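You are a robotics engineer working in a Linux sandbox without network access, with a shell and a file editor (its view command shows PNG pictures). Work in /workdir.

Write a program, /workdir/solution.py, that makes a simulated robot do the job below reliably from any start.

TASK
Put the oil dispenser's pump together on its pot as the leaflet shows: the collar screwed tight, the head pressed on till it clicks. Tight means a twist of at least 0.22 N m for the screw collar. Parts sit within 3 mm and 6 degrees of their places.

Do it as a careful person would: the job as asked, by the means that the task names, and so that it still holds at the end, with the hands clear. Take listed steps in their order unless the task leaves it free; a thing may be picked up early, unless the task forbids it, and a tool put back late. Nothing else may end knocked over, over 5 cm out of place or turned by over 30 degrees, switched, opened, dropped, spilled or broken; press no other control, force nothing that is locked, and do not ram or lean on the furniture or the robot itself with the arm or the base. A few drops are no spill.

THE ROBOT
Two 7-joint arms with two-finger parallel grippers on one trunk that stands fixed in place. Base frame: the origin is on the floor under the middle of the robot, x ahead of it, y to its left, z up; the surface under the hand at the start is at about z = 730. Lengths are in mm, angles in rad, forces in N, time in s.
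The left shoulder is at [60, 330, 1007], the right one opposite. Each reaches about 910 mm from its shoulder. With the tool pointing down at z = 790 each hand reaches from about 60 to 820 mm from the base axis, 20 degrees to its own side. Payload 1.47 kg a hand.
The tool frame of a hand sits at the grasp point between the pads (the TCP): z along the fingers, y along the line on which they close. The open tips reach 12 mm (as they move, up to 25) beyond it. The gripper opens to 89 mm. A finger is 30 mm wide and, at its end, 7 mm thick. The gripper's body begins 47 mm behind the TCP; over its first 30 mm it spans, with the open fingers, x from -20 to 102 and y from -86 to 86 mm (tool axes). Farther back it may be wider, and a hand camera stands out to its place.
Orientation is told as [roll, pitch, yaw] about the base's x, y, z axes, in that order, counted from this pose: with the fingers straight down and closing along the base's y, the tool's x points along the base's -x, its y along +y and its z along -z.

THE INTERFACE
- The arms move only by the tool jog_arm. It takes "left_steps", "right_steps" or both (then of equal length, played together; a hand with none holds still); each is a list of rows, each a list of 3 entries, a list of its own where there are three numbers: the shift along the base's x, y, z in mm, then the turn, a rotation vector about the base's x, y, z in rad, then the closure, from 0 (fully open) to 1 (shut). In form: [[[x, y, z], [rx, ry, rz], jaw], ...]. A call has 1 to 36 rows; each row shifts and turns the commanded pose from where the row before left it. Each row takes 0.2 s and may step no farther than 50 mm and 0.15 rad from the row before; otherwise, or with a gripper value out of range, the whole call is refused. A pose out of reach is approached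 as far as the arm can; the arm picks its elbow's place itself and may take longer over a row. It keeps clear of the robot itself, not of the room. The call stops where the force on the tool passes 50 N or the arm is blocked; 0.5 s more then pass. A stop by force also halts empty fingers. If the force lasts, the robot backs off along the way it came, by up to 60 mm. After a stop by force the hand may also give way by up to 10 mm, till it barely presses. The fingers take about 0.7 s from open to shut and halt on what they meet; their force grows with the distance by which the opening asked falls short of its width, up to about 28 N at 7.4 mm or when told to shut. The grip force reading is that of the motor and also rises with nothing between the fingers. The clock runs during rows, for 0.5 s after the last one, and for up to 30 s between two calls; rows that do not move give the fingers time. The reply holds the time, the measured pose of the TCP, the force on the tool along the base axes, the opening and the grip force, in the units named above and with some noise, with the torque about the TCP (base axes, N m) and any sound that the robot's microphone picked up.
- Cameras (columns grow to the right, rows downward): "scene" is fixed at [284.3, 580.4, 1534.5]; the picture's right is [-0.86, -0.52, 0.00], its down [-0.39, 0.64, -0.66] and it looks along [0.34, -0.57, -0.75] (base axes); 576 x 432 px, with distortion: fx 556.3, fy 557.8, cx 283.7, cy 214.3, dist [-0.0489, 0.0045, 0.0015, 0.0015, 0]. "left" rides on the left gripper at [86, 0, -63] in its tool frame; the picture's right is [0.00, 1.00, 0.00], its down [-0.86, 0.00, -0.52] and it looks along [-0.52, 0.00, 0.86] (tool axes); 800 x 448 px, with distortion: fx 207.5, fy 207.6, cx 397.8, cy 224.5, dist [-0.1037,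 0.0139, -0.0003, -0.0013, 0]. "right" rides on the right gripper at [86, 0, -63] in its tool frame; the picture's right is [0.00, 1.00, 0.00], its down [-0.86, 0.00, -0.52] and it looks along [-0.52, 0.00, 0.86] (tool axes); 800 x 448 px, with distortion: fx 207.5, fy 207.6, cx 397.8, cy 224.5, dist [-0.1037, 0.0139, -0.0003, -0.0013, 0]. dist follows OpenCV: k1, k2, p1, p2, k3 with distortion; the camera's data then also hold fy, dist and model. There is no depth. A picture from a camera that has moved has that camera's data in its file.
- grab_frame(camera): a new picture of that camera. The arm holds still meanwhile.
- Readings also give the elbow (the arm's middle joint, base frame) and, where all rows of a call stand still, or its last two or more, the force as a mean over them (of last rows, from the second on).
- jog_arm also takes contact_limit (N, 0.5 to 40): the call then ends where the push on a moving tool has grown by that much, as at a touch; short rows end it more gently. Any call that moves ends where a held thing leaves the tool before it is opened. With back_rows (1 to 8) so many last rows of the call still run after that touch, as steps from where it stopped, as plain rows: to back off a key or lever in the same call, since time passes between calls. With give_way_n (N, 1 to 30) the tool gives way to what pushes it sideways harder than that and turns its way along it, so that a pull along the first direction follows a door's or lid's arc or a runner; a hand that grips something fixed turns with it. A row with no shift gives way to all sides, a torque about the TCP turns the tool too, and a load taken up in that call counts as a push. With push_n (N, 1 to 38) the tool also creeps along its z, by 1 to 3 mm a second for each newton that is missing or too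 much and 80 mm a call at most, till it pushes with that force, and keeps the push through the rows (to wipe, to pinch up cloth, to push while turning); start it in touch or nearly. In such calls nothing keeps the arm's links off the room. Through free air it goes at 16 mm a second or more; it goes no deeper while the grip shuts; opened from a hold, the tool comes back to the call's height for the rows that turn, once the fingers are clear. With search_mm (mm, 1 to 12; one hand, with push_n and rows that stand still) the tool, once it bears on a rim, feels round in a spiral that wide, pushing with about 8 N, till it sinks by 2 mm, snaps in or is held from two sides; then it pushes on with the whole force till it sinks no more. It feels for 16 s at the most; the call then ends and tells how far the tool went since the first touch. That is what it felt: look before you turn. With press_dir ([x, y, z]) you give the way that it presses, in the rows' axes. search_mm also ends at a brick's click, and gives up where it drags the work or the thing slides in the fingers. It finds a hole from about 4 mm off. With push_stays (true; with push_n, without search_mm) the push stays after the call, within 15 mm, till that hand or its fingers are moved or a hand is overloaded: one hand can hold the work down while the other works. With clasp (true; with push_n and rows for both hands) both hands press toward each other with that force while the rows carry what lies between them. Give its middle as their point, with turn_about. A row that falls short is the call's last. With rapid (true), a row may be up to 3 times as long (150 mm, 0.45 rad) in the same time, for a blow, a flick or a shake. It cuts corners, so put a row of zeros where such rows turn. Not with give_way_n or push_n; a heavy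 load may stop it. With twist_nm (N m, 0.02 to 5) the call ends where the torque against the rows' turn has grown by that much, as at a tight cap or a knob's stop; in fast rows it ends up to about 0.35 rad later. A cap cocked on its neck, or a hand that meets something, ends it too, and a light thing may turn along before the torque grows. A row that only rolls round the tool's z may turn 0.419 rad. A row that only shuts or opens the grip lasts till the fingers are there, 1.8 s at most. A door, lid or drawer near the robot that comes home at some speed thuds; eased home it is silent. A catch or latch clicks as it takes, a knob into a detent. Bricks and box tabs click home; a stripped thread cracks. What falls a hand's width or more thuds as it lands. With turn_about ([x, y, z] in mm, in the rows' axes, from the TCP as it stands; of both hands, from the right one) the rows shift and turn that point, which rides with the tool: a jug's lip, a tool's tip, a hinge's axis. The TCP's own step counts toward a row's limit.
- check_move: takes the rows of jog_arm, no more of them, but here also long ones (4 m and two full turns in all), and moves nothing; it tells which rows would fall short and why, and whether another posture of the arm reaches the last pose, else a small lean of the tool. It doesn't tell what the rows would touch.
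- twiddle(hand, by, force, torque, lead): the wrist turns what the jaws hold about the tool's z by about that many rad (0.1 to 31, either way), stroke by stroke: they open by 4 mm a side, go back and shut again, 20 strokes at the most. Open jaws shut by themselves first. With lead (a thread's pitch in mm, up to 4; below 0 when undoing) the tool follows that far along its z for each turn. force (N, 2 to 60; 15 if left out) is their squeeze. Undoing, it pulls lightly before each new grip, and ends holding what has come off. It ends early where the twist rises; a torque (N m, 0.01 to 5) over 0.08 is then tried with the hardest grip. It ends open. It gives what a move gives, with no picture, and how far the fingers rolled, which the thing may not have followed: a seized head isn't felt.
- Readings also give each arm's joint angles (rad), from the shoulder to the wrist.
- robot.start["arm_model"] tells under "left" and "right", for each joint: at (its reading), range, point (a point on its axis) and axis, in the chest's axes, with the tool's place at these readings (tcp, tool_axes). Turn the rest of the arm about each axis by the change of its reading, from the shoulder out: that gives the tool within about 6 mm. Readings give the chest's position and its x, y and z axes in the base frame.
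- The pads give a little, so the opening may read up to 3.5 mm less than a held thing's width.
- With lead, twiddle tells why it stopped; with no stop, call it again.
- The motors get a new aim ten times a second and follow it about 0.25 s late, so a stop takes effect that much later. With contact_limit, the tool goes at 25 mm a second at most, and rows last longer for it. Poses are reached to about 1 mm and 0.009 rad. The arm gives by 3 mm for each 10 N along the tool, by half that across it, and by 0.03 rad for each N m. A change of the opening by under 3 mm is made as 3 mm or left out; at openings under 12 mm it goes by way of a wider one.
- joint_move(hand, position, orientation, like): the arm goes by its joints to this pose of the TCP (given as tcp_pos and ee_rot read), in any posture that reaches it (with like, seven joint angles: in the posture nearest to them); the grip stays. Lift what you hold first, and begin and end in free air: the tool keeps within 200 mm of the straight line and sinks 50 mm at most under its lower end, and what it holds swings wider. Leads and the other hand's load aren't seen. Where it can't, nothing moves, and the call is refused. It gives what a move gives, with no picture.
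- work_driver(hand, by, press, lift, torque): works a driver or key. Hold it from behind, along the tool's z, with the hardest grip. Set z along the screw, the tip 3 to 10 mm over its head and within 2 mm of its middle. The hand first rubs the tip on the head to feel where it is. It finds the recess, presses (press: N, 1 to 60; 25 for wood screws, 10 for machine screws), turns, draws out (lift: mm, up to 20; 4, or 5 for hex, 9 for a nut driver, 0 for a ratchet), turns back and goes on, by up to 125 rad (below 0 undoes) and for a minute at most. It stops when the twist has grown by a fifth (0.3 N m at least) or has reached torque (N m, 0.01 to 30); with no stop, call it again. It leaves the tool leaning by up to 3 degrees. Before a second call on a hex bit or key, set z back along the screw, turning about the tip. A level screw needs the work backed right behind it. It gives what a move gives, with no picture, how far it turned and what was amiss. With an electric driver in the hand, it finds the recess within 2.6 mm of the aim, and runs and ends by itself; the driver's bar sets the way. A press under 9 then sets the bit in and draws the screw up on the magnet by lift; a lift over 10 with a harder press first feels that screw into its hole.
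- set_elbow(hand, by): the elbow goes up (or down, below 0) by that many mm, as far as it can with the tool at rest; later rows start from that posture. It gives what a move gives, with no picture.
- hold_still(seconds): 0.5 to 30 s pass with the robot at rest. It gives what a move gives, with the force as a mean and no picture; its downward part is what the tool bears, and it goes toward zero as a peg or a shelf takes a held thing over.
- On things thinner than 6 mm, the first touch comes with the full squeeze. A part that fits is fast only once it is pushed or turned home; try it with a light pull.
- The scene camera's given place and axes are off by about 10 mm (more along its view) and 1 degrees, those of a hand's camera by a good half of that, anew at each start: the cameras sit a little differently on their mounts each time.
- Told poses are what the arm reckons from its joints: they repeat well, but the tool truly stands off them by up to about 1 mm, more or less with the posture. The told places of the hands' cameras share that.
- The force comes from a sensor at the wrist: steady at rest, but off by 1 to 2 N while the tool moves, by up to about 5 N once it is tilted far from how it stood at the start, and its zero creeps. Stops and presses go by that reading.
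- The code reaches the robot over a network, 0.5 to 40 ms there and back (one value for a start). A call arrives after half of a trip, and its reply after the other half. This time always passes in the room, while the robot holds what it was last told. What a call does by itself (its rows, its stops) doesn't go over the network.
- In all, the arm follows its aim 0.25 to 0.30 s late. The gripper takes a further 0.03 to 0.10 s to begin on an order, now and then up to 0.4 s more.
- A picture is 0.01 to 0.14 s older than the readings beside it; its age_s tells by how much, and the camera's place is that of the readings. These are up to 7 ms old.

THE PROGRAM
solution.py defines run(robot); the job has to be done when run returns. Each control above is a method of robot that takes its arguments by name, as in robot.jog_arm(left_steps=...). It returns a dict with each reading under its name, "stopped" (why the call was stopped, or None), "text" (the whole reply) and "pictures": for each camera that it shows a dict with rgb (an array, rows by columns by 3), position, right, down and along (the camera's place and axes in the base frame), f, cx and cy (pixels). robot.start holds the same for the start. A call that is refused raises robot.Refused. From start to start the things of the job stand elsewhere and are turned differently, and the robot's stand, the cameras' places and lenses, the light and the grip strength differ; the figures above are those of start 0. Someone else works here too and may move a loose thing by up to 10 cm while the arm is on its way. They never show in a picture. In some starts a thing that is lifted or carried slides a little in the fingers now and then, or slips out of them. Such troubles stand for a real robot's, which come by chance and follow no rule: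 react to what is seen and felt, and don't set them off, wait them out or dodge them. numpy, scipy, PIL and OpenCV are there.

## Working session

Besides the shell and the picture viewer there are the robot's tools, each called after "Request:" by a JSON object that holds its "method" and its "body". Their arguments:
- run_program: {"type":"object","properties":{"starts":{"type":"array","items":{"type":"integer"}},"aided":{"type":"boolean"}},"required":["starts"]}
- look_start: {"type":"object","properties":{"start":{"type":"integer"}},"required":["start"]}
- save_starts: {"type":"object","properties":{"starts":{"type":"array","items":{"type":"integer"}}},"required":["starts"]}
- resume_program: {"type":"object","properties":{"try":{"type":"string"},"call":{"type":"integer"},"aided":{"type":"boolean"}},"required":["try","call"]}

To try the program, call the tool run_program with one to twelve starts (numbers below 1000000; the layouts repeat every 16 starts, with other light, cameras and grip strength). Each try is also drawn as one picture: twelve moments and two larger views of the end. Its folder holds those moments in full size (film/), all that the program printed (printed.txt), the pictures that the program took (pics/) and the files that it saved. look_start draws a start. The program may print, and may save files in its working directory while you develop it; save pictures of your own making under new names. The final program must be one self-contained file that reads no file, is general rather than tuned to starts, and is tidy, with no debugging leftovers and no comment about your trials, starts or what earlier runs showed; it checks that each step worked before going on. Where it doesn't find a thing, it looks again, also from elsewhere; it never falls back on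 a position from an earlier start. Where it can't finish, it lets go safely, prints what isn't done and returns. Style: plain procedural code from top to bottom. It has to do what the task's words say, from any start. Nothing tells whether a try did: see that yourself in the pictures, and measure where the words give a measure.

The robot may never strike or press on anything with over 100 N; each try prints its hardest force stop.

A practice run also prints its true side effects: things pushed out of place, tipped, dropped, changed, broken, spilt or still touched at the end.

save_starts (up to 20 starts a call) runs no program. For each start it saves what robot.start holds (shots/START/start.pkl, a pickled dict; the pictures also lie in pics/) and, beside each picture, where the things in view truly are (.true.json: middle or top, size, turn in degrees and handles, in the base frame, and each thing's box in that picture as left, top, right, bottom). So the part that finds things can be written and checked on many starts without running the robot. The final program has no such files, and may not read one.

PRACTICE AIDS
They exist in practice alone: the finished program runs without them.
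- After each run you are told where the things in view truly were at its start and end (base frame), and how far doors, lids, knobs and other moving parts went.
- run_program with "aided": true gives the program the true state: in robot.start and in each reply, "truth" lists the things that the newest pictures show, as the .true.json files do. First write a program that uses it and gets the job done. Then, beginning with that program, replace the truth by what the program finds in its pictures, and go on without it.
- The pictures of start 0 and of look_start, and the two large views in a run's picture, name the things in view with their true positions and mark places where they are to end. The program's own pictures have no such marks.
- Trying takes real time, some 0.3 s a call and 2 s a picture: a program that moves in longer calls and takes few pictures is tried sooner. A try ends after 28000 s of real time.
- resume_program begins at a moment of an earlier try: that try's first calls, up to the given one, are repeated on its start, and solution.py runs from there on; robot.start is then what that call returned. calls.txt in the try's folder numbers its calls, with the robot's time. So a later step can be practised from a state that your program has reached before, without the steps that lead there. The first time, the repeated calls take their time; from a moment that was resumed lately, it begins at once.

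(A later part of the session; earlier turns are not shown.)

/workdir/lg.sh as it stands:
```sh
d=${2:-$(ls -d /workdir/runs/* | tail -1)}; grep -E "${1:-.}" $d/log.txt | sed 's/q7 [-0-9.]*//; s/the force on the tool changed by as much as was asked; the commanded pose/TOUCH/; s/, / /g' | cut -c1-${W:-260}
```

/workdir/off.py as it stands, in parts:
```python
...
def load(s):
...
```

View /workdir/start0/pics/000_scene.png

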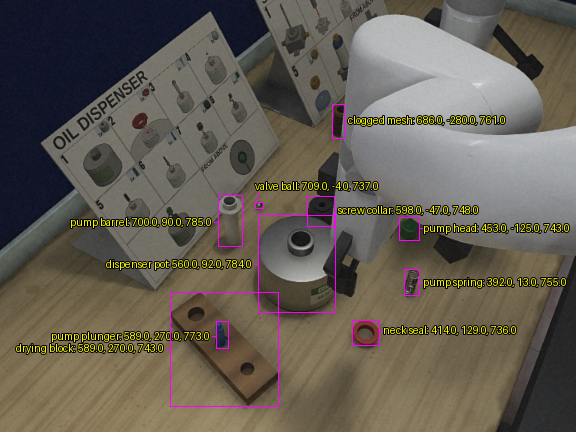

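```bash
cd /workdir && cat solution.py && ls runs && python -c "
import json,glob
for s in range(16):
    f=glob.glob(f'shots/{s}/pics/*scene*.true.json')[0]
    T=json.load(open(f))
    T=T if isinstance(T,list) else T['things']
    if s==0:
        for t in T: print(t)
    print(s,' '.join('%s(%d,%d)'%(t['name'].split()[-1],t['centre'][0],t['centre'][1]) for t in T))
"
```

```text
import sys; sys.path.insert(0,'/workdir')
from motion import *
import pickle
def run(robot):
    STATE.update(robot=robot,reply=robot.start,closure={'left':0.,'right':0.})
    T={}; out={'survey':[],'calib':[],'close':[]}
    def upd():
        for t in STATE.get('frame',robot.start).get('truth',[]): T[t['name']]=t
    def shot(h,k,**kw):
        p=snap(h); upd(); p.update(kw); p['T']=dict(T); out[k].append(p)
    def mv(h,p,tw,lean=0):
        if not move(h,p,bearing(h,p)+SIDE[h]*tw,lean): print('short',h,p,tw,STATE['reply']['stopped'])
    upd()
    for h in SIDE: mv(h,[330,SIDE[h]*380,1050],0.4)
    for h in SIDE:
        s=SIDE[h]
        for x,y in [(400,300),(530,300),(660,300),(660,100),(530,100),(400,100)]:
            p=[x,s*y,945]; mv(h,p,max(0.25,-s*bearing(h,p))); shot(h,'survey')
        P=np.array(T['dispenser pot']['centre'])*[1,1,0]; a=bearing(h,P)
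        for tw,z,r,l in [(0.4,960,-70,60),(0.4,900,-30,-50),(1.7,900,-30,0),(1.7,980,-70,40),(3.1,980,-70,-50),(3.1,900,-30,0),(4.6,900,-30,0),(4.6,980,-70,-40)]:
            mv(h,P+r*unit(a)+l*unit(a+np.pi/2)+z*UP,tw); shot(h,'calib')
        mv(h,[450,s*100,960],0.5)
        for n in ['neck seal','pump barrel','valve ball','pump spring','pump plunger','screw collar','pump head']:
            if n not in T: continue
            c=np.array(T[n]['centre'])*[1,1,0]
            if s*c[1]<0: continue
            a=bearing(h,c); z=max(T[n]['foot_top_z'][1]+70,872)
            for l in (-45,45):
                p=c+l*unit(a+np.pi/2)+z*UP
                while stretch(h,p,a+s*0.3,0)>632: p=p-5*unit(a)
                mv(h,p,0.3); shot(h,'close',part=n)
        mv(h,[450,s*200,1000],0.4); mv(h,[330,s*380,1050],0.4)
    pickle.dump(out,open('data.pkl','wb'))
002_start1
003_start11
004_start11
005_start1
005_start8
005_start9
006_start1
007_start1
008_start1
009_start1
010_start1
011_start1
012_start1
013_start1
014_start1
015_start16
015_start19
015_start22
015_start23
015_start25
015_start28
015_start29
015_start4
016_start4
017_start16
017_start19
017_start22
017_start23
017_start25
017_start28
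017_start29
{'name': 'dispenser pot', 'centre': [560.0, 92.0, 784.0], 'size': [136.0, 136.0, 108.0], 'yaw': -96.0, 'tilt': 0, 'foot_top_z': [730.0, 838.0], 'box': [258, 215, 335, 312]}
{'name': 'neck seal', 'centre': [414.0, 129.0, 736.0], 'size': [42.0, 42.0, 12.0], 'yaw': -118.0, 'tilt': 0, 'foot_top_z': [730.0, 742.0], 'box': [352, 320, 379, 345]}
{'name': 'pump barrel', 'centre': [700.0, 90.0, 785.0], 'size': [40.0, 40.0, 111.0], 'yaw': 73.0, 'tilt': 0, 'foot_top_z': [730.0, 841.0], 'box': [218, 195, 242, 246]}
{'name': 'valve ball', 'centre': [709.0, -4.0, 737.0], 'size': [14.0, 14.0, 14.0], 'yaw': 124.0, 'tilt': 0, 'foot_top_z': [730.0, 744.0], 'box': [255, 202, 263, 208]}
{'name': 'pump spring', 'centre': [392.0, 13.0, 755.0], 'size': [18.0, 18.0, 50.0], 'yaw': 52.0, 'tilt': 0, 'foot_top_z': [730.0, 780.0], 'box': [404, 269, 419, 295]}
{'name': 'pump plunger', 'centre': [589.0, 270.0, 773.0], 'size': [19.0, 19.0, 75.0], 'yaw': -104.0, 'tilt': 0, 'foot_top_z': [736.0, 811.0], 'box': [216, 321, 228, 348]}
{'name': 'screw collar', 'centre': [598.0, -47.0, 748.0], 'size': [52.0, 52.0, 36.0], 'yaw': -77.0, 'tilt': 0, 'foot_top_z': [730.0, 766.0], 'box': [307, 196, 334, 226]}
{'name': 'pump head', 'centre': [453.0, -125.0, 743.0], 'size': [30.0, 84.0, 26.0], 'yaw': 19.0, 'tilt': 0, 'foot_top_z': [730.0, 756.0], 'box': [399, 217, 419, 240]}
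{'name': 'ball rest', 'centre': [496.0, -30.0, 734.0], 'size': [44.0, 44.0, 8.0], 'yaw': 90.0, 'tilt': 0, 'foot_top_z': [730.0, 738.0]}
{'name': 'strainer cover', 'centre': [606.0, -280.0, 777.0], 'size': [56.0, 56.0, 94.0], 'yaw': 90.0, 'tilt': 0, 'foot_top_z': [730.0, 823.0]}
{'name': 'drying block', 'centre': [589.0, 270.0, 743.0], 'size': [60.0, 190.0, 26.0], 'yaw': -104.0, 'tilt': 0, 'foot_top_z': [730.0, 756.0], 'box': [170, 292, 278, 406]}
{'name': 'new mesh', 'centre': [536.0, -330.0, 761.0], 'size': [36.0, 36.0, 62.0], 'yaw': 90.0, 'tilt': 0, 'foot_top_z': [730.0, 792.0]}
{'name': 'clogged mesh', 'centre': [686.0, -280.0, 761.0], 'size': [36.0, 36.0, 62.0], 'yaw': 90.0, 'tilt': 0, 'foot_top_z': [730.0, 792.0], 'box': [332, 104, 344, 138]}
{'name': 'thumb nut', 'centre': [486.0, -390.0, 738.0], 'size': [32.0, 32.0, 16.0], 'yaw': 90.0, 'tilt': 0, 'foot_top_z': [730.0, 746.0]}
{'name': 'mesh retainer', 'centre': [656.0, -370.0, 737.0], 'size': [38.0, 38.0, 14.0], 'yaw': 90.0, 'tilt': 0, 'foot_top_z': [730.0, 744.0]}
0 pot(560,92) seal(414,129) barrel(700,90) ball(709,-4) spring(392,13) plunger(589,270) collar(598,-47) head(453,-125) rest(496,-30) cover(606,-280) block(589,270) mesh(536,-330) mesh(686,-280) nut(486,-390) retainer(656,-370)
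1 pot(553,-107) seal(390,-214) barrel(570,129) ball(587,-291) spring(692,-168) plunger(574,35) collar(409,-128) head(565,-379) rest(496,-230) block(574,35) bottle(406,487) bottle(486,487) cover(606,-480) bottle(566,487)
2 pot(569,65) seal(679,-239) barrel(448,77) ball(668,131) spring(422,187) plunger(600,222) collar(380,-72) head(511,-236) rest(496,-80) cover(606,-330) mesh(536,-380) block(600,222) mesh(686,-330) nut(486,-440) leaflet(833,-40)
3 pot(636,43) seal(439,-202) barrel(598,277) ball(613,-72) spring(687,245) plunger(649,179) collar(485,102) head(380,10) rest(546,-80) bottle(456,637) bottle(536,637) block(649,179) bottle(616,637) cover(656,-330) mesh(586,-380)
4 pot(438,-51) seal(740,-147) barrel(641,153) ball(625,-239) spring(644,-171) plunger(640,60) collar(581,-41) head(656,-362) block(640,60) rest(546,-180) bottle(456,537) bottle(536,537)
5 pot(641,-18) seal(525,10) barrel(707,227) ball(635,205) spring(609,-129) plunger(613,116) collar(410,-223) head(523,-247) block(613,116) rest(546,-130)
6 pot(523,41) seal(399,-35) barrel(734,170) ball(621,-234) spring(656,82) plunger(565,227) collar(639,-128) head(702,-131) rest(546,-80) block(565,227) cover(656,-330) mesh(586,-380)
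7 pot(554,-96) seal(483,-369) barrel(445,22) ball(444,-74) spring(662,-75) plunger(613,50) collar(682,-137) head(356,-268) block(613,50) rest(496,-230) leaflet(850,-71)
8 pot(520,60) seal(744,-24) barrel(463,201) ball(677,-82) spring(688,25) plunger(655,208) collar(565,-182) head(678,-199) rest(546,-80) cover(656,-330) mesh(586,-380) nut(536,-440) mesh(736,-330) block(655,208)
9 pot(636,-83) seal(459,-134) barrel(577,118) ball(735,-137) spring(639,-222) plunger(633,33) collar(460,31) head(787,-358) rest(546,-230) block(633,33) bottle(456,487) bottle(536,487)
10 pot(623,-53) seal(479,-18) barrel(622,-181) ball(463,-314) spring(734,-10) plunger(618,137) collar(578,-261) head(732,-254) rest(546,-180) block(618,137) cover(656,-430) mesh(586,-480) nut(536,-540) mesh(736,-430)
11 pot(597,100) seal(525,-181) barrel(468,102) ball(546,-125) spring(404,27) plunger(571,284) collar(609,-68) head(463,-103) rest(496,-30) cover(606,-280) block(571,284) mesh(536,-330) mesh(686,-280) nut(486,-390) retainer(656,-370) leaflet(830,44)
12 pot(552,-6) seal(402,-54) barrel(410,111) ball(737,-22) spring(665,6) plunger(616,121) collar(513,-244) head(708,-189) block(616,121) rest(496,-130) cover(606,-380) mesh(536,-430)
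13 pot(485,-45) seal(424,-202) barrel(648,161) ball(574,-290) spring(682,41) plunger(636,90) collar(664,-200) head(715,-58) rest(546,-180) cover(656,-430)
14 pot(554,94) seal(678,78) barrel(616,348) ball(448,157) spring(392,212) plunger(621,225) collar(380,53) head(627,-45) rest(496,-30) cover(606,-280) mesh(536,-330) block(621,225) mesh(686,-280) bottle(406,687) bottle(486,687) nut(486,-390)
15 pot(590,57) seal(571,-203) barrel(410,188) ball(457,-178) spring(694,134) plunger(601,202) collar(408,-112) head(449,55) rest(496,-80) cover(606,-330) mesh(536,-380) mesh(686,-330) nut(486,-440) block(601,202) retainer(656,-420) leaflet(836,-15)
```

```bash
cd /workdir && grep -l "search_mm" runs/*/calls.txt; grep -l "give_way" runs/*/calls.txt; for d in runs/00[6-9]* runs/01[0-4]*; do echo $d $(wc -l < $d/log.txt); done; grep -h -i "search\|felt\|spiral" runs/*/log.txt | cut -c1-400 | head; ls runs/014_start1 | head -30
```

```text
runs/006_start1 71
runs/007_start1 92
runs/008_start1 126
runs/009_start1 46
runs/010_start1 142
runs/011_start1 30
runs/012_start1 29
runs/013_start1 91
runs/014_start1 52
calls.txt
collar_done.pkl
collar_done.png
film
film.png
head_held.pkl
head_held.png
head_in.pkl
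head_in.png
head_over.pkl
head_over.png
head_pre.pkl
head_pre.png
log.txt
pics
printed.txt
solution.py
tmp.pkl
tmp.png
```

```bash
cd /workdir && W=170 ./lg.sh . runs/013_start1 | sed 's/left //; s/right //' | tail -70; cat runs/014_start1/solution.py
```

```text
TW t 299.2 [554.3 -106.4 853.7] [-0.009 0.004 1.529] F [-6.7 0.0 24.9] T [-0.25 0.23 0.44] op 51.7 27.8  
      yaws [-177.0 -96.0] [826.0 862.0]
TW t 300.8 [554.3 -106.3 853.7] [-0.011 0.0 1.494] F [-6.7 -0.1 24.8] T [-0.19 0.18 0.37] op 51.7 27.2  
      yaws [-177.0 -96.0] [826.0 862.0]
TW t 302.4 [554.4 -106.2 853.7] [-0.011 -0.002 1.47] F [-6.9 0.0 24.9] T [-0.2 0.14 0.33] op 51.7 26.8  
      yaws [-178.0 -96.0] [826.0 862.0]
TW t 304.0 [554.4 -106.6 853.7] [-0.011 0.003 1.44] F [-8.2 -1.5 25.1] T [-0.21 0.19 0.56] op 51.2 26.0  
      yaws [-178.0 -96.0] [826.0 862.0]
TW t 305.6 [554.6 -106.3 853.6] [-0.011 0.004 1.415] F [-8.5 -1.9 25.1] T [-0.22 0.19 0.64] op 51.2 26.6  
      yaws [-179.0 -96.0] [826.0 862.0]
TW t 307.2 [554.6 -106.1 853.6] [-0.011 0.003 1.389] F [-5.6 -2.1 24.5] T [-0.19 0.27 0.71] op 51.2 26.2  
      yaws [180.0 -96.0] [826.0 862.0]
TW t 308.8 [554.7 -106.2 853.6] [-0.01 0.002 1.361] F [-7.8 -0.8 25.2] T [-0.29 0.26 0.83] op 50.8 26.4  
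      yaws [179.0 -96.0] [826.0 862.0]
OPEN t 310.5 [555.1 -106.0 854.2] [-0.012 0.003 1.358] F [-0.7 0.7 2.7] T [-0.06 -0.03 0.01] op 65.2 0.1  
rest t 311.6 [555.1 -106.1 854.2] [-0.01 0.003 1.358] F [-0.6 0.6 2.7] T [-0.06 -0.02 0.01] op 65.2 0.2  
      yaws [179.0 -96.0] [826.0 862.0]
go t 313.2 [550.6 -107.4 944.2] [0.006 0.0 0.976] F [0.1 0.2 0.3] T [-0.03 0.01 -0.01] op 65.2 0.1  
go t 315.4 [553.4 -106.2 960.3] [0.002 -0.003 -0.002] F [0.0 0.2 0.0] T [-0.03 0.0 0.0] op 65.2 0.1  
go t 317.5 [549.7 -285.1 972.7] [-0.005 0.004 -0.694] F [-0.2 0.7 0.3] T [-0.1 -0.04 0.01] op 46.3 0.1  ['right hand out of reach approached as far as the arm can: 
   TRUE pump head [565.0 -379.0 743.0] 34.0 0 [730.0 756.0]
go t 318.5 [549.3 -285.9 969.0] [-0.005 0.005 -0.694] F [0.0 0.1 0.2] T [-0.02 -0.01 0.01] op 46.3 0.0  ['right hand out of reach approached as far as the arm can: 
fix t 319.3 [548.7 -286.7 962.9] [-0.005 0.005 -0.694] F [-0.1 0.1 0.3] T [-0.02 -0.02 0.02] op 46.3 0.1  ['right hand out of reach approached as far as the arm can
fix t 320.0 [547.9 -293.1 951.7] [-0.003 0.007 -0.71] F [0.1 0.3 0.1] T [-0.05 0.02 0.01] op 46.3 0.1  ['right hand out of reach approached as far as the arm can: r
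   TRUE pump head [565.0 -379.0 743.0] 34.0 0 [730.0 756.0]
go t 321.2 [547.2 -296.2 941.7] [-0.012 0.007 -0.714] F [0.1 0.5 0.2] T [-0.07 0.01 0.01] op 46.3 0.1  ['right hand out of reach approached as far as the arm can: r
fix t 322.0 [546.4 -297.3 936.4] [-0.014 0.007 -0.714] F [0.1 0.3 0.4] T [-0.04 0.02 0.01] op 46.3 0.1  ['right hand out of reach approached as far as the arm can: 
fix t 322.8 [546.0 -298.1 932.9] [-0.014 0.01 -0.717] F [0.1 0.4 0.1] T [-0.05 0.02 0.01] op 46.3 0.1  ['right hand out of reach approached as far as the arm can: r
   TRUE pump head [565.0 -379.0 743.0] 34.0 0 [730.0 756.0]
GRIP pump head t 324.2 [545.9 -298.1 932.9] [-0.014 0.01 -0.717] F [0.2 0.3 -0.1] T [-0.05 0.03 0.0] op 0.0 21.1  
go t 325.0 [546.2 -299.3 932.7] [-0.014 0.01 -0.717] F [0.2 0.1 0.1] T [-0.02 0.03 0.01] op 0.0 20.6  ['right hand out of reach approached as far as the arm can: ro
   TRUE pump head [565.0 -379.0 743.0] 34.0 0 [730.0 756.0]
go t 326.0 [546.2 -298.9 932.8] [-0.014 0.01 -0.717] F [0.3 0.3 0.2] T [-0.05 0.06 0.0] op 0.0 20.8  ['right hand out of reach approached as far as the arm can: row
go t 326.8 [546.2 -298.9 932.8] [-0.014 0.01 -0.717] F [0.2 0.3 0.2] T [-0.05 0.03 0.01] op 0.0 20.7  ['right hand out of reach approached as far as the arm can: ro
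go t 327.5 [546.2 -298.9 932.8] [-0.014 0.01 -0.717] F [0.2 0.2 0.2] T [-0.04 0.03 0.02] op 0.0 20.5  ['right hand out of reach approached as far as the arm can: ro
fix t 328.3 [546.2 -298.9 932.8] [-0.014 0.01 -0.717] F [0.2 0.3 0.3] T [-0.06 0.02 0.01] op 0.0 21.0  ['right hand out of reach approached as far as the arm can: r
fix t 329.1 [546.2 -298.9 932.8] [-0.014 0.01 -0.717] F [0.2 0.4 0.4] T [-0.06 0.03 0.01] op 0.0 20.8  ['right hand out of reach approached as far as the arm can: r
DOWN t 335.9 [544.4 -296.5 893.0] [-0.025 0.017 -0.709] F [0.0 0.1 0.3] T [-0.02 0.01 0.02] op 0.0 20.7  
   TRUE pump head [565.0 -379.0 743.0] 34.0 0 [730.0 756.0]
   TRUE pump plunger [555.0 -107.0 863.0] 14.0 0 [826.0 901.0]
DOWN press t 337.5 [544.4 -296.4 890.8] [-0.025 0.017 -0.709] F [0.0 0.3 0.2] T [-0.05 0.01 0.02] op 0.0 21.0  
   TRUE pump head [565.0 -379.0 743.0] 34.0 0 [730.0 756.0]
   TRUE pump plunger [555.0 -107.0 863.0] 14.0 0 [826.0 901.0]
DOWN press t 339.1 [544.6 -296.8 888.8] [-0.025 0.017 -0.709] F [0.0 0.3 0.3] T [-0.04 0.0 0.01] op 0.0 20.9  
   TRUE pump head [565.0 -379.0 743.0] 34.0 0 [730.0 756.0]
   TRUE pump plunger [555.0 -107.0 863.0] 14.0 0 [826.0 901.0]
DOWN press t 340.7 [544.6 -296.7 886.7] [-0.025 0.017 -0.709] F [0.1 0.1 0.2] T [-0.02 0.02 0.01] op 0.0 20.7  
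   TRUE pump head [565.0 -379.0 743.0] 34.0 0 [730.0 756.0]
   TRUE pump plunger [555.0 -107.0 863.0] 14.0 0 [826.0 901.0]
DOWN press t 342.3 [544.1 -296.2 884.5] [-0.023 0.017 -0.709] F [0.1 0.4 0.2] T [-0.05 0.02 0.01] op 0.0 20.6  
   TRUE pump head [565.0 -379.0 743.0] 34.0 0 [730.0 756.0]
   TRUE pump plunger [555.0 -107.0 863.0] 14.0 0 [826.0 901.0]
DOWN press t 344.7 [544.6 -297.5 883.6] [-0.025 0.018 -0.7] F [0.1 0.3 0.3] T [-0.05 0.02 0.01] op 0.0 20.7  
   TRUE pump head [565.0 -379.0 743.0] 34.0 0 [730.0 756.0]
   TRUE pump plunger [555.0 -107.0 863.0] 14.0 0 [826.0 901.0]
DOWN press t 346.3 [544.6 -296.4 881.2] [-0.025 0.018 -0.7] F [0.1 0.2 0.1] T [-0.04 0.02 0.01] op 0.0 21.1  
   TRUE pump head [565.0 -379.0 743.0] 34.0 0 [730.0 756.0]
   TRUE pump plunger [555.0 -107.0 863.0] 14.0 0 [826.0 901.0]
DOWN press t 348.0 [543.8 -296.3 878.4] [-0.023 0.018 -0.7] F [0.0 0.5 0.2] T [-0.08 0.01 0.01] op 0.0 20.9  
   TRUE pump head [565.0 -379.0 743.0] 34.0 0 [730.0 756.0]
   TRUE pump plunger [555.0 -107.0 863.0] 14.0 0 [826.0 901.0]
DOWN press t 350.4 [544.4 -297.4 877.1] [-0.025 0.018 -0.7] F [0.2 0.2 0.2] T [-0.04 0.03 0.01] op 0.0 21.2  
   TRUE pump head [565.0 -379.0 743.0] 34.0 0 [730.0 756.0]
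   TRUE pump plunger [555.0 -107.0 863.0] 14.0 0 [826.0 901.0]
DOWN press t 352.0 [544.6 -296.6 875.2] [-0.025 0.018 -0.7] F [0.2 0.2 0.2] T [-0.02 0.04 0.01] op 0.0 21.4  
   TRUE pump head [565.0 -379.0 743.0] 34.0 0 [730.0 756.0]
   TRUE pump plunger [555.0 -107.0 863.0] 14.0 0 [826.0 901.0]
DOWN press t 353.6 [543.9 -296.1 873.1] [-0.025 0.018 -0.7] F [0.0 0.3 0.4] T [-0.04 0.01 0.01] op 0.0 20.5  
   TRUE pump head [565.0 -379.0 743.0] 34.0 0 [730.0 756.0]
   TRUE pump plunger [555.0 -107.0 863.0] 14.0 0 [826.0 901.0]
import sys; sys.path.insert(0,'/workdir')
from dev import *
def run(robot):
    init(robot)
    h='right'; e=[0,0,0]; S['jaw'][h]=J(65)
    go(h,[553,-107,960],[0,0,1.36]); rel(h,[0,0,0],[0,0,4.0],n=30); go(h,[553,-107,960],[0,0,0]); snap(h,'collar_done')
    a=np.radians(S['T']['pump head']['yaw'])
    pick(h,'pump head',30,735,yaw=a-np.pi/2,off=27,up=980)
    P=S['T']['dispenser pot']['centre'];e=[0,0,np.radians(S['T']['dispenser pot']['yaw']-90)]
    go(h,[P[0],P[1],980],[0,0,-1.6])
    go(h,[P[0],P[1],980],e); at(h,[P[0],P[1],940],e); snap(h,'head_over')
    rel(h,[0,0,-40],n=30,contact_limit=3,tag='DOWN'); snap(h,'head_in'); tr('pump head','pump plunger')
    for i in range(10):
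        rel(h,[0,0,-2],n=2,rest=2,tag='DOWN press'); snap(h,'tmp'); tr('pump head','pump plunger')
        if S['r'][h+'_contact_force'][2]>35: break
```

```bash
cd /workdir && sed -n 1,30p runs/013_start1/solution.py; W=150 ./lg.sh . runs/013_start1 | sed 's/left //; s/right //' | head -22;  cat runs/011_start1/solution.py | tail -12; W=330 ./lg.sh . runs/011_start1 | sed 's/left //; s/right //' | head -24
```

```text
import sys; sys.path.insert(0,'/workdir')
from dev import *
def run(robot):
    init(robot)
    h='right'; e=[0,0,0]; S['jaw'][h]=J(65)
    def show(): snap(h,'tmp'); log('      yaws',[S['T'][n]['yaw'] for n in ('screw collar','dispenser pot')],S['T']['screw collar']['foot_top_z'])
    rel(h,[0,0,0],jaw=J(65)); rel(h,[0,0,0],[0,0,2.0],n=15)
    at(h,[553.7,-107,857],[0,0,1.75])
    rel(h,[0,0,0],[0,0,0.0],jaw=1,tag='GRIP');
    rel(h,[0,0,0],n=5,push_n=25,tag='rest')
    for i in range(14):
        rel(h,[0,0,0],[0,0,-0.03],n=1,rest=3,tag='TW',push_n=25); show()
    rel(h,[0,0,0],jaw=J(65),tag='OPEN'); rel(h,[0,0,0],n=3,tag='rest'); show()
    go(h,[553,-107,960],[0,0,1.0]); go(h,[553,-107,960],[0,0,0]); snap(h,'collar_done')
    a=np.radians(S['T']['pump head']['yaw'])
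    pick(h,'pump head',30,735,yaw=a-np.pi/2,off=27,up=980)
    P=S['T']['dispenser pot']['centre'];e=[0,0,np.radians(S['T']['dispenser pot']['yaw']-90)]
    go(h,[P[0],P[1],980],[0,0,-1.6])
    go(h,[P[0],P[1],980],e); at(h,[P[0],P[1],940],e); snap(h,'head_over')
    rel(h,[0,0,-40],n=30,contact_limit=3,tag='DOWN'); snap(h,'head_in'); tr('pump head','pump plunger')
    for i in range(10):
        rel(h,[0,0,-2],n=2,rest=2,tag='DOWN press'); snap(h,'tmp'); tr('pump head','pump plunger')
        if S['r'][h+'_contact_force'][2]>35: break
rel t 276.3 [554.0 -106.8 854.3] [0.0 -0.008 -0.253] F [0.1 0.1 0.1] T [-0.02 0.03 0.01] op 64.8 0.1  
rel t 279.9 [556.0 -107.8 854.0] [-0.014 -0.01 1.739] F [-0.4 0.0 12.3] T [-0.01 0.01 -0.02] op 64.8 0.0  
go t 281.1 [553.6 -107.6 854.0] [0.002 0.0 1.749] F [0.9 -0.2 7.7] T [0.02 0.05 0.0] op 64.8 0.2  
fix t 282.3 [552.8 -107.2 854.4] [0.007 0.0 1.749] F [1.0 -0.5 3.5] T [0.03 0.05 0.01] op 64.8 0.1  
fix t 283.4 [552.7 -106.3 854.4] [-0.002 0.005 1.749] F [-0.1 0.2 0.3] T [-0.03 -0.01 0.01] op 64.8 0.0  
GRIP t 285.2 [553.8 -106.0 855.1] [-0.003 0.005 1.749] F [3.1 -0.2 0.4] T [-0.04 0.07 0.0] op 51.9 27.9  
rest t 286.7 [553.9 -106.3 854.1] [-0.01 0.005 1.747] F [-7.5 -1.2 25.3] T [-0.09 0.27 -0.01] op 51.9 27.6  
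TW t 288.1 [554.0 -106.3 854.1] [-0.009 0.001 1.723] F [-8.0 -1.3 25.4] T [-0.2 0.15 0.08] op 51.9 28.4  
      yaws [-168.0 -96.0] [826.0 862.0]
TW t 289.7 [554.0 -106.3 854.1] [-0.009 0.0 1.7] F [-6.4 0.1 25.0] T [-0.21 0.2 0.1] op 51.9 28.0  
      yaws [-169.0 -96.0] [826.0 862.0]
TW t 291.3 [554.1 -106.3 854.0] [-0.009 0.0 1.667] F [-8.0 -1.4 25.2] T [-0.24 0.2 0.14] op 51.9 27.6  
      yaws [-171.0 -96.0] [826.0 862.0]
TW t 292.9 [554.1 -106.3 854.0] [-0.009 0.0 1.646] F [-6.8 0.0 25.0] T [-0.24 0.14 0.19] op 51.9 27.8  
      yaws [-172.0 -96.0] [826.0 862.0]
TW t 294.5 [554.2 -106.3 853.9] [-0.009 0.0 1.614] F [-7.0 -0.1 24.9] T [-0.24 0.13 0.27] op 51.9 28.2  
      yaws [-174.0 -96.0] [826.0 862.0]
TW t 296.1 [554.2 -106.3 853.9] [-0.011 -0.002 1.588] F [-6.7 -0.4 24.8] T [-0.19 0.16 0.32] op 51.9 27.7  
      yaws [-176.0 -96.0] [826.0 862.0]
TW t 297.6 [554.2 -106.3 853.8] [-0.011 -0.002 1.553] F [-7.2 -0.5 25.0] T [-0.21 0.21 0.42] op 51.7 27.3  
      yaws [-177.0 -96.0] [826.0 862.0]
TW t 299.2 [554.3 -106.4 853.7] [-0.009 0.004 1.529] F [-6.7 0.0 24.9] T [-0.25 0.23 0.44] op 51.7 27.8  
import sys; sys.path.insert(0,'/workdir')
from dev import *
def run(robot):
    init(robot)
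    h='right'; e=[0,0,0]; S['jaw'][h]=1
    def show(): snap(h,'tmp'); tr('screw collar','dispenser pot')
    rel(h,[0,0,0],n=6,push_n=5,tag='DOWN push'); show()
    for i in range(8):
        r=robot.twiddle(hand=h,by=4.0,force=20,lead=3,torque=0.3); upd(r); brief(h,'TW'); show()
        if 'tight' in r['text']: break
    tr('pump plunger','neck seal','pump barrel')
DOWN push t 172.7 [553.3 -106.5 865.9] [-0.002 -0.002 -0.002] F [-2.0 -1.1 3.8] T [-0.03 -0.02 0.01] op 51.7 27.4  
   TRUE screw collar [554.0 -107.0 853.0] -151.0 1 [835.0 872.0]
   TRUE dispenser pot [553.0 -107.0 784.0] -95.0 0 [730.0 838.0]
TW t 181.8 [553.0 -106.6 861.6] [0.0 -0.002 2.288] F [0.0 0.4 0.1] T [-0.06 0.0 0.01] op 64.8 0.1  ['fingers rolled: 3.997' 'strokes: 2']
   TRUE screw collar [553.0 -107.0 851.0] -20.0 0 [833.0 870.0]
   TRUE dispenser pot [553.0 -107.0 784.0] -95.0 0 [730.0 838.0]
TW t 200.2 [553.2 -106.8 859.9] [0.004 -0.004 1.445] F [-0.2 0.1 0.2] T [-0.02 -0.02 0.0] op 64.8 0.2  ['fingers rolled: 3.997' 'strokes: 3']
   TRUE screw collar [553.0 -107.0 850.0] 111.0 0 [831.0 868.0]
   TRUE dispenser pot [553.0 -107.0 784.0] -95.0 0 [730.0 838.0]
TW t 226.9 [553.6 -107.1 858.7] [-0.005 -0.007 -2.547] F [0.1 0.1 -0.1] T [-0.03 0.03 0.01] op 64.8 0.1  ['fingers rolled: 3.997' 'strokes: 3']
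   TRUE screw collar [553.0 -107.0 848.0] -118.0 0 [829.0 866.0]
   TRUE dispenser pot [553.0 -107.0 784.0] -95.0 0 [730.0 838.0]
TW t 245.7 [553.7 -107.3 856.5] [-0.011 -0.003 2.902] F [0.1 0.2 0.4] T [-0.04 0.02 0.01] op 64.8 0.0  ['fingers rolled: 3.997' 'strokes: 3']
   TRUE screw collar [553.0 -107.0 846.0] 13.0 0 [827.0 864.0]
   TRUE dispenser pot [553.0 -107.0 784.0] -95.0 0 [730.0 838.0]
TW t 281.4 [552.8 -106.2 855.8] [0.007 0.005 0.395] F [0.0 0.2 0.3] T [-0.02 0.0 0.01] op 64.8 0.0  ['fingers rolled: 3.176' 'strokes: 6' 'stopped: the twist at the wrist rose to the torque asked for']
   TRUE screw collar [552.0 -107.0 844.0] 180.0 0 [826.0 862.0]
   TRUE dispenser pot [552.0 -107.0 784.0] -102.0 0 [730.0 838.0]
TW t 302.2 [552.3 -105.6 855.5] [-0.005 0.002 -2.1] F [0.0 0.3 0.3] T [-0.04 0.0 0.01] op 65.2 0.0  ['fingers rolled: 0.017' 'strokes: 2' 'stopped: the twist at the wrist rose to the torque asked for']
   TRUE screw collar [552.0 -106.0 844.0] -179.0 0 [826.0 862.0]
   TRUE dispenser pot [552.0 -106.0 784.0] -103.0 0 [730.0 838.0]
TW t 313.9 [552.7 -105.3 855.6] [-0.005 0.002 -2.176] F [0.0 0.3 0.2] T [-0.05 -0.01 0.01] op 64.4 0.0  ['fingers rolled: 0.017' 'strokes: 2' 'stopped: the twist at the wrist rose to the torque asked for']
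   TRUE screw collar [552.0 -107.0 844.0] 178.0 0 [826.0 862.0]
   TRUE dispenser pot [552.0 -107.0 784.0] -104.0 0 [730.0 838.0]
```

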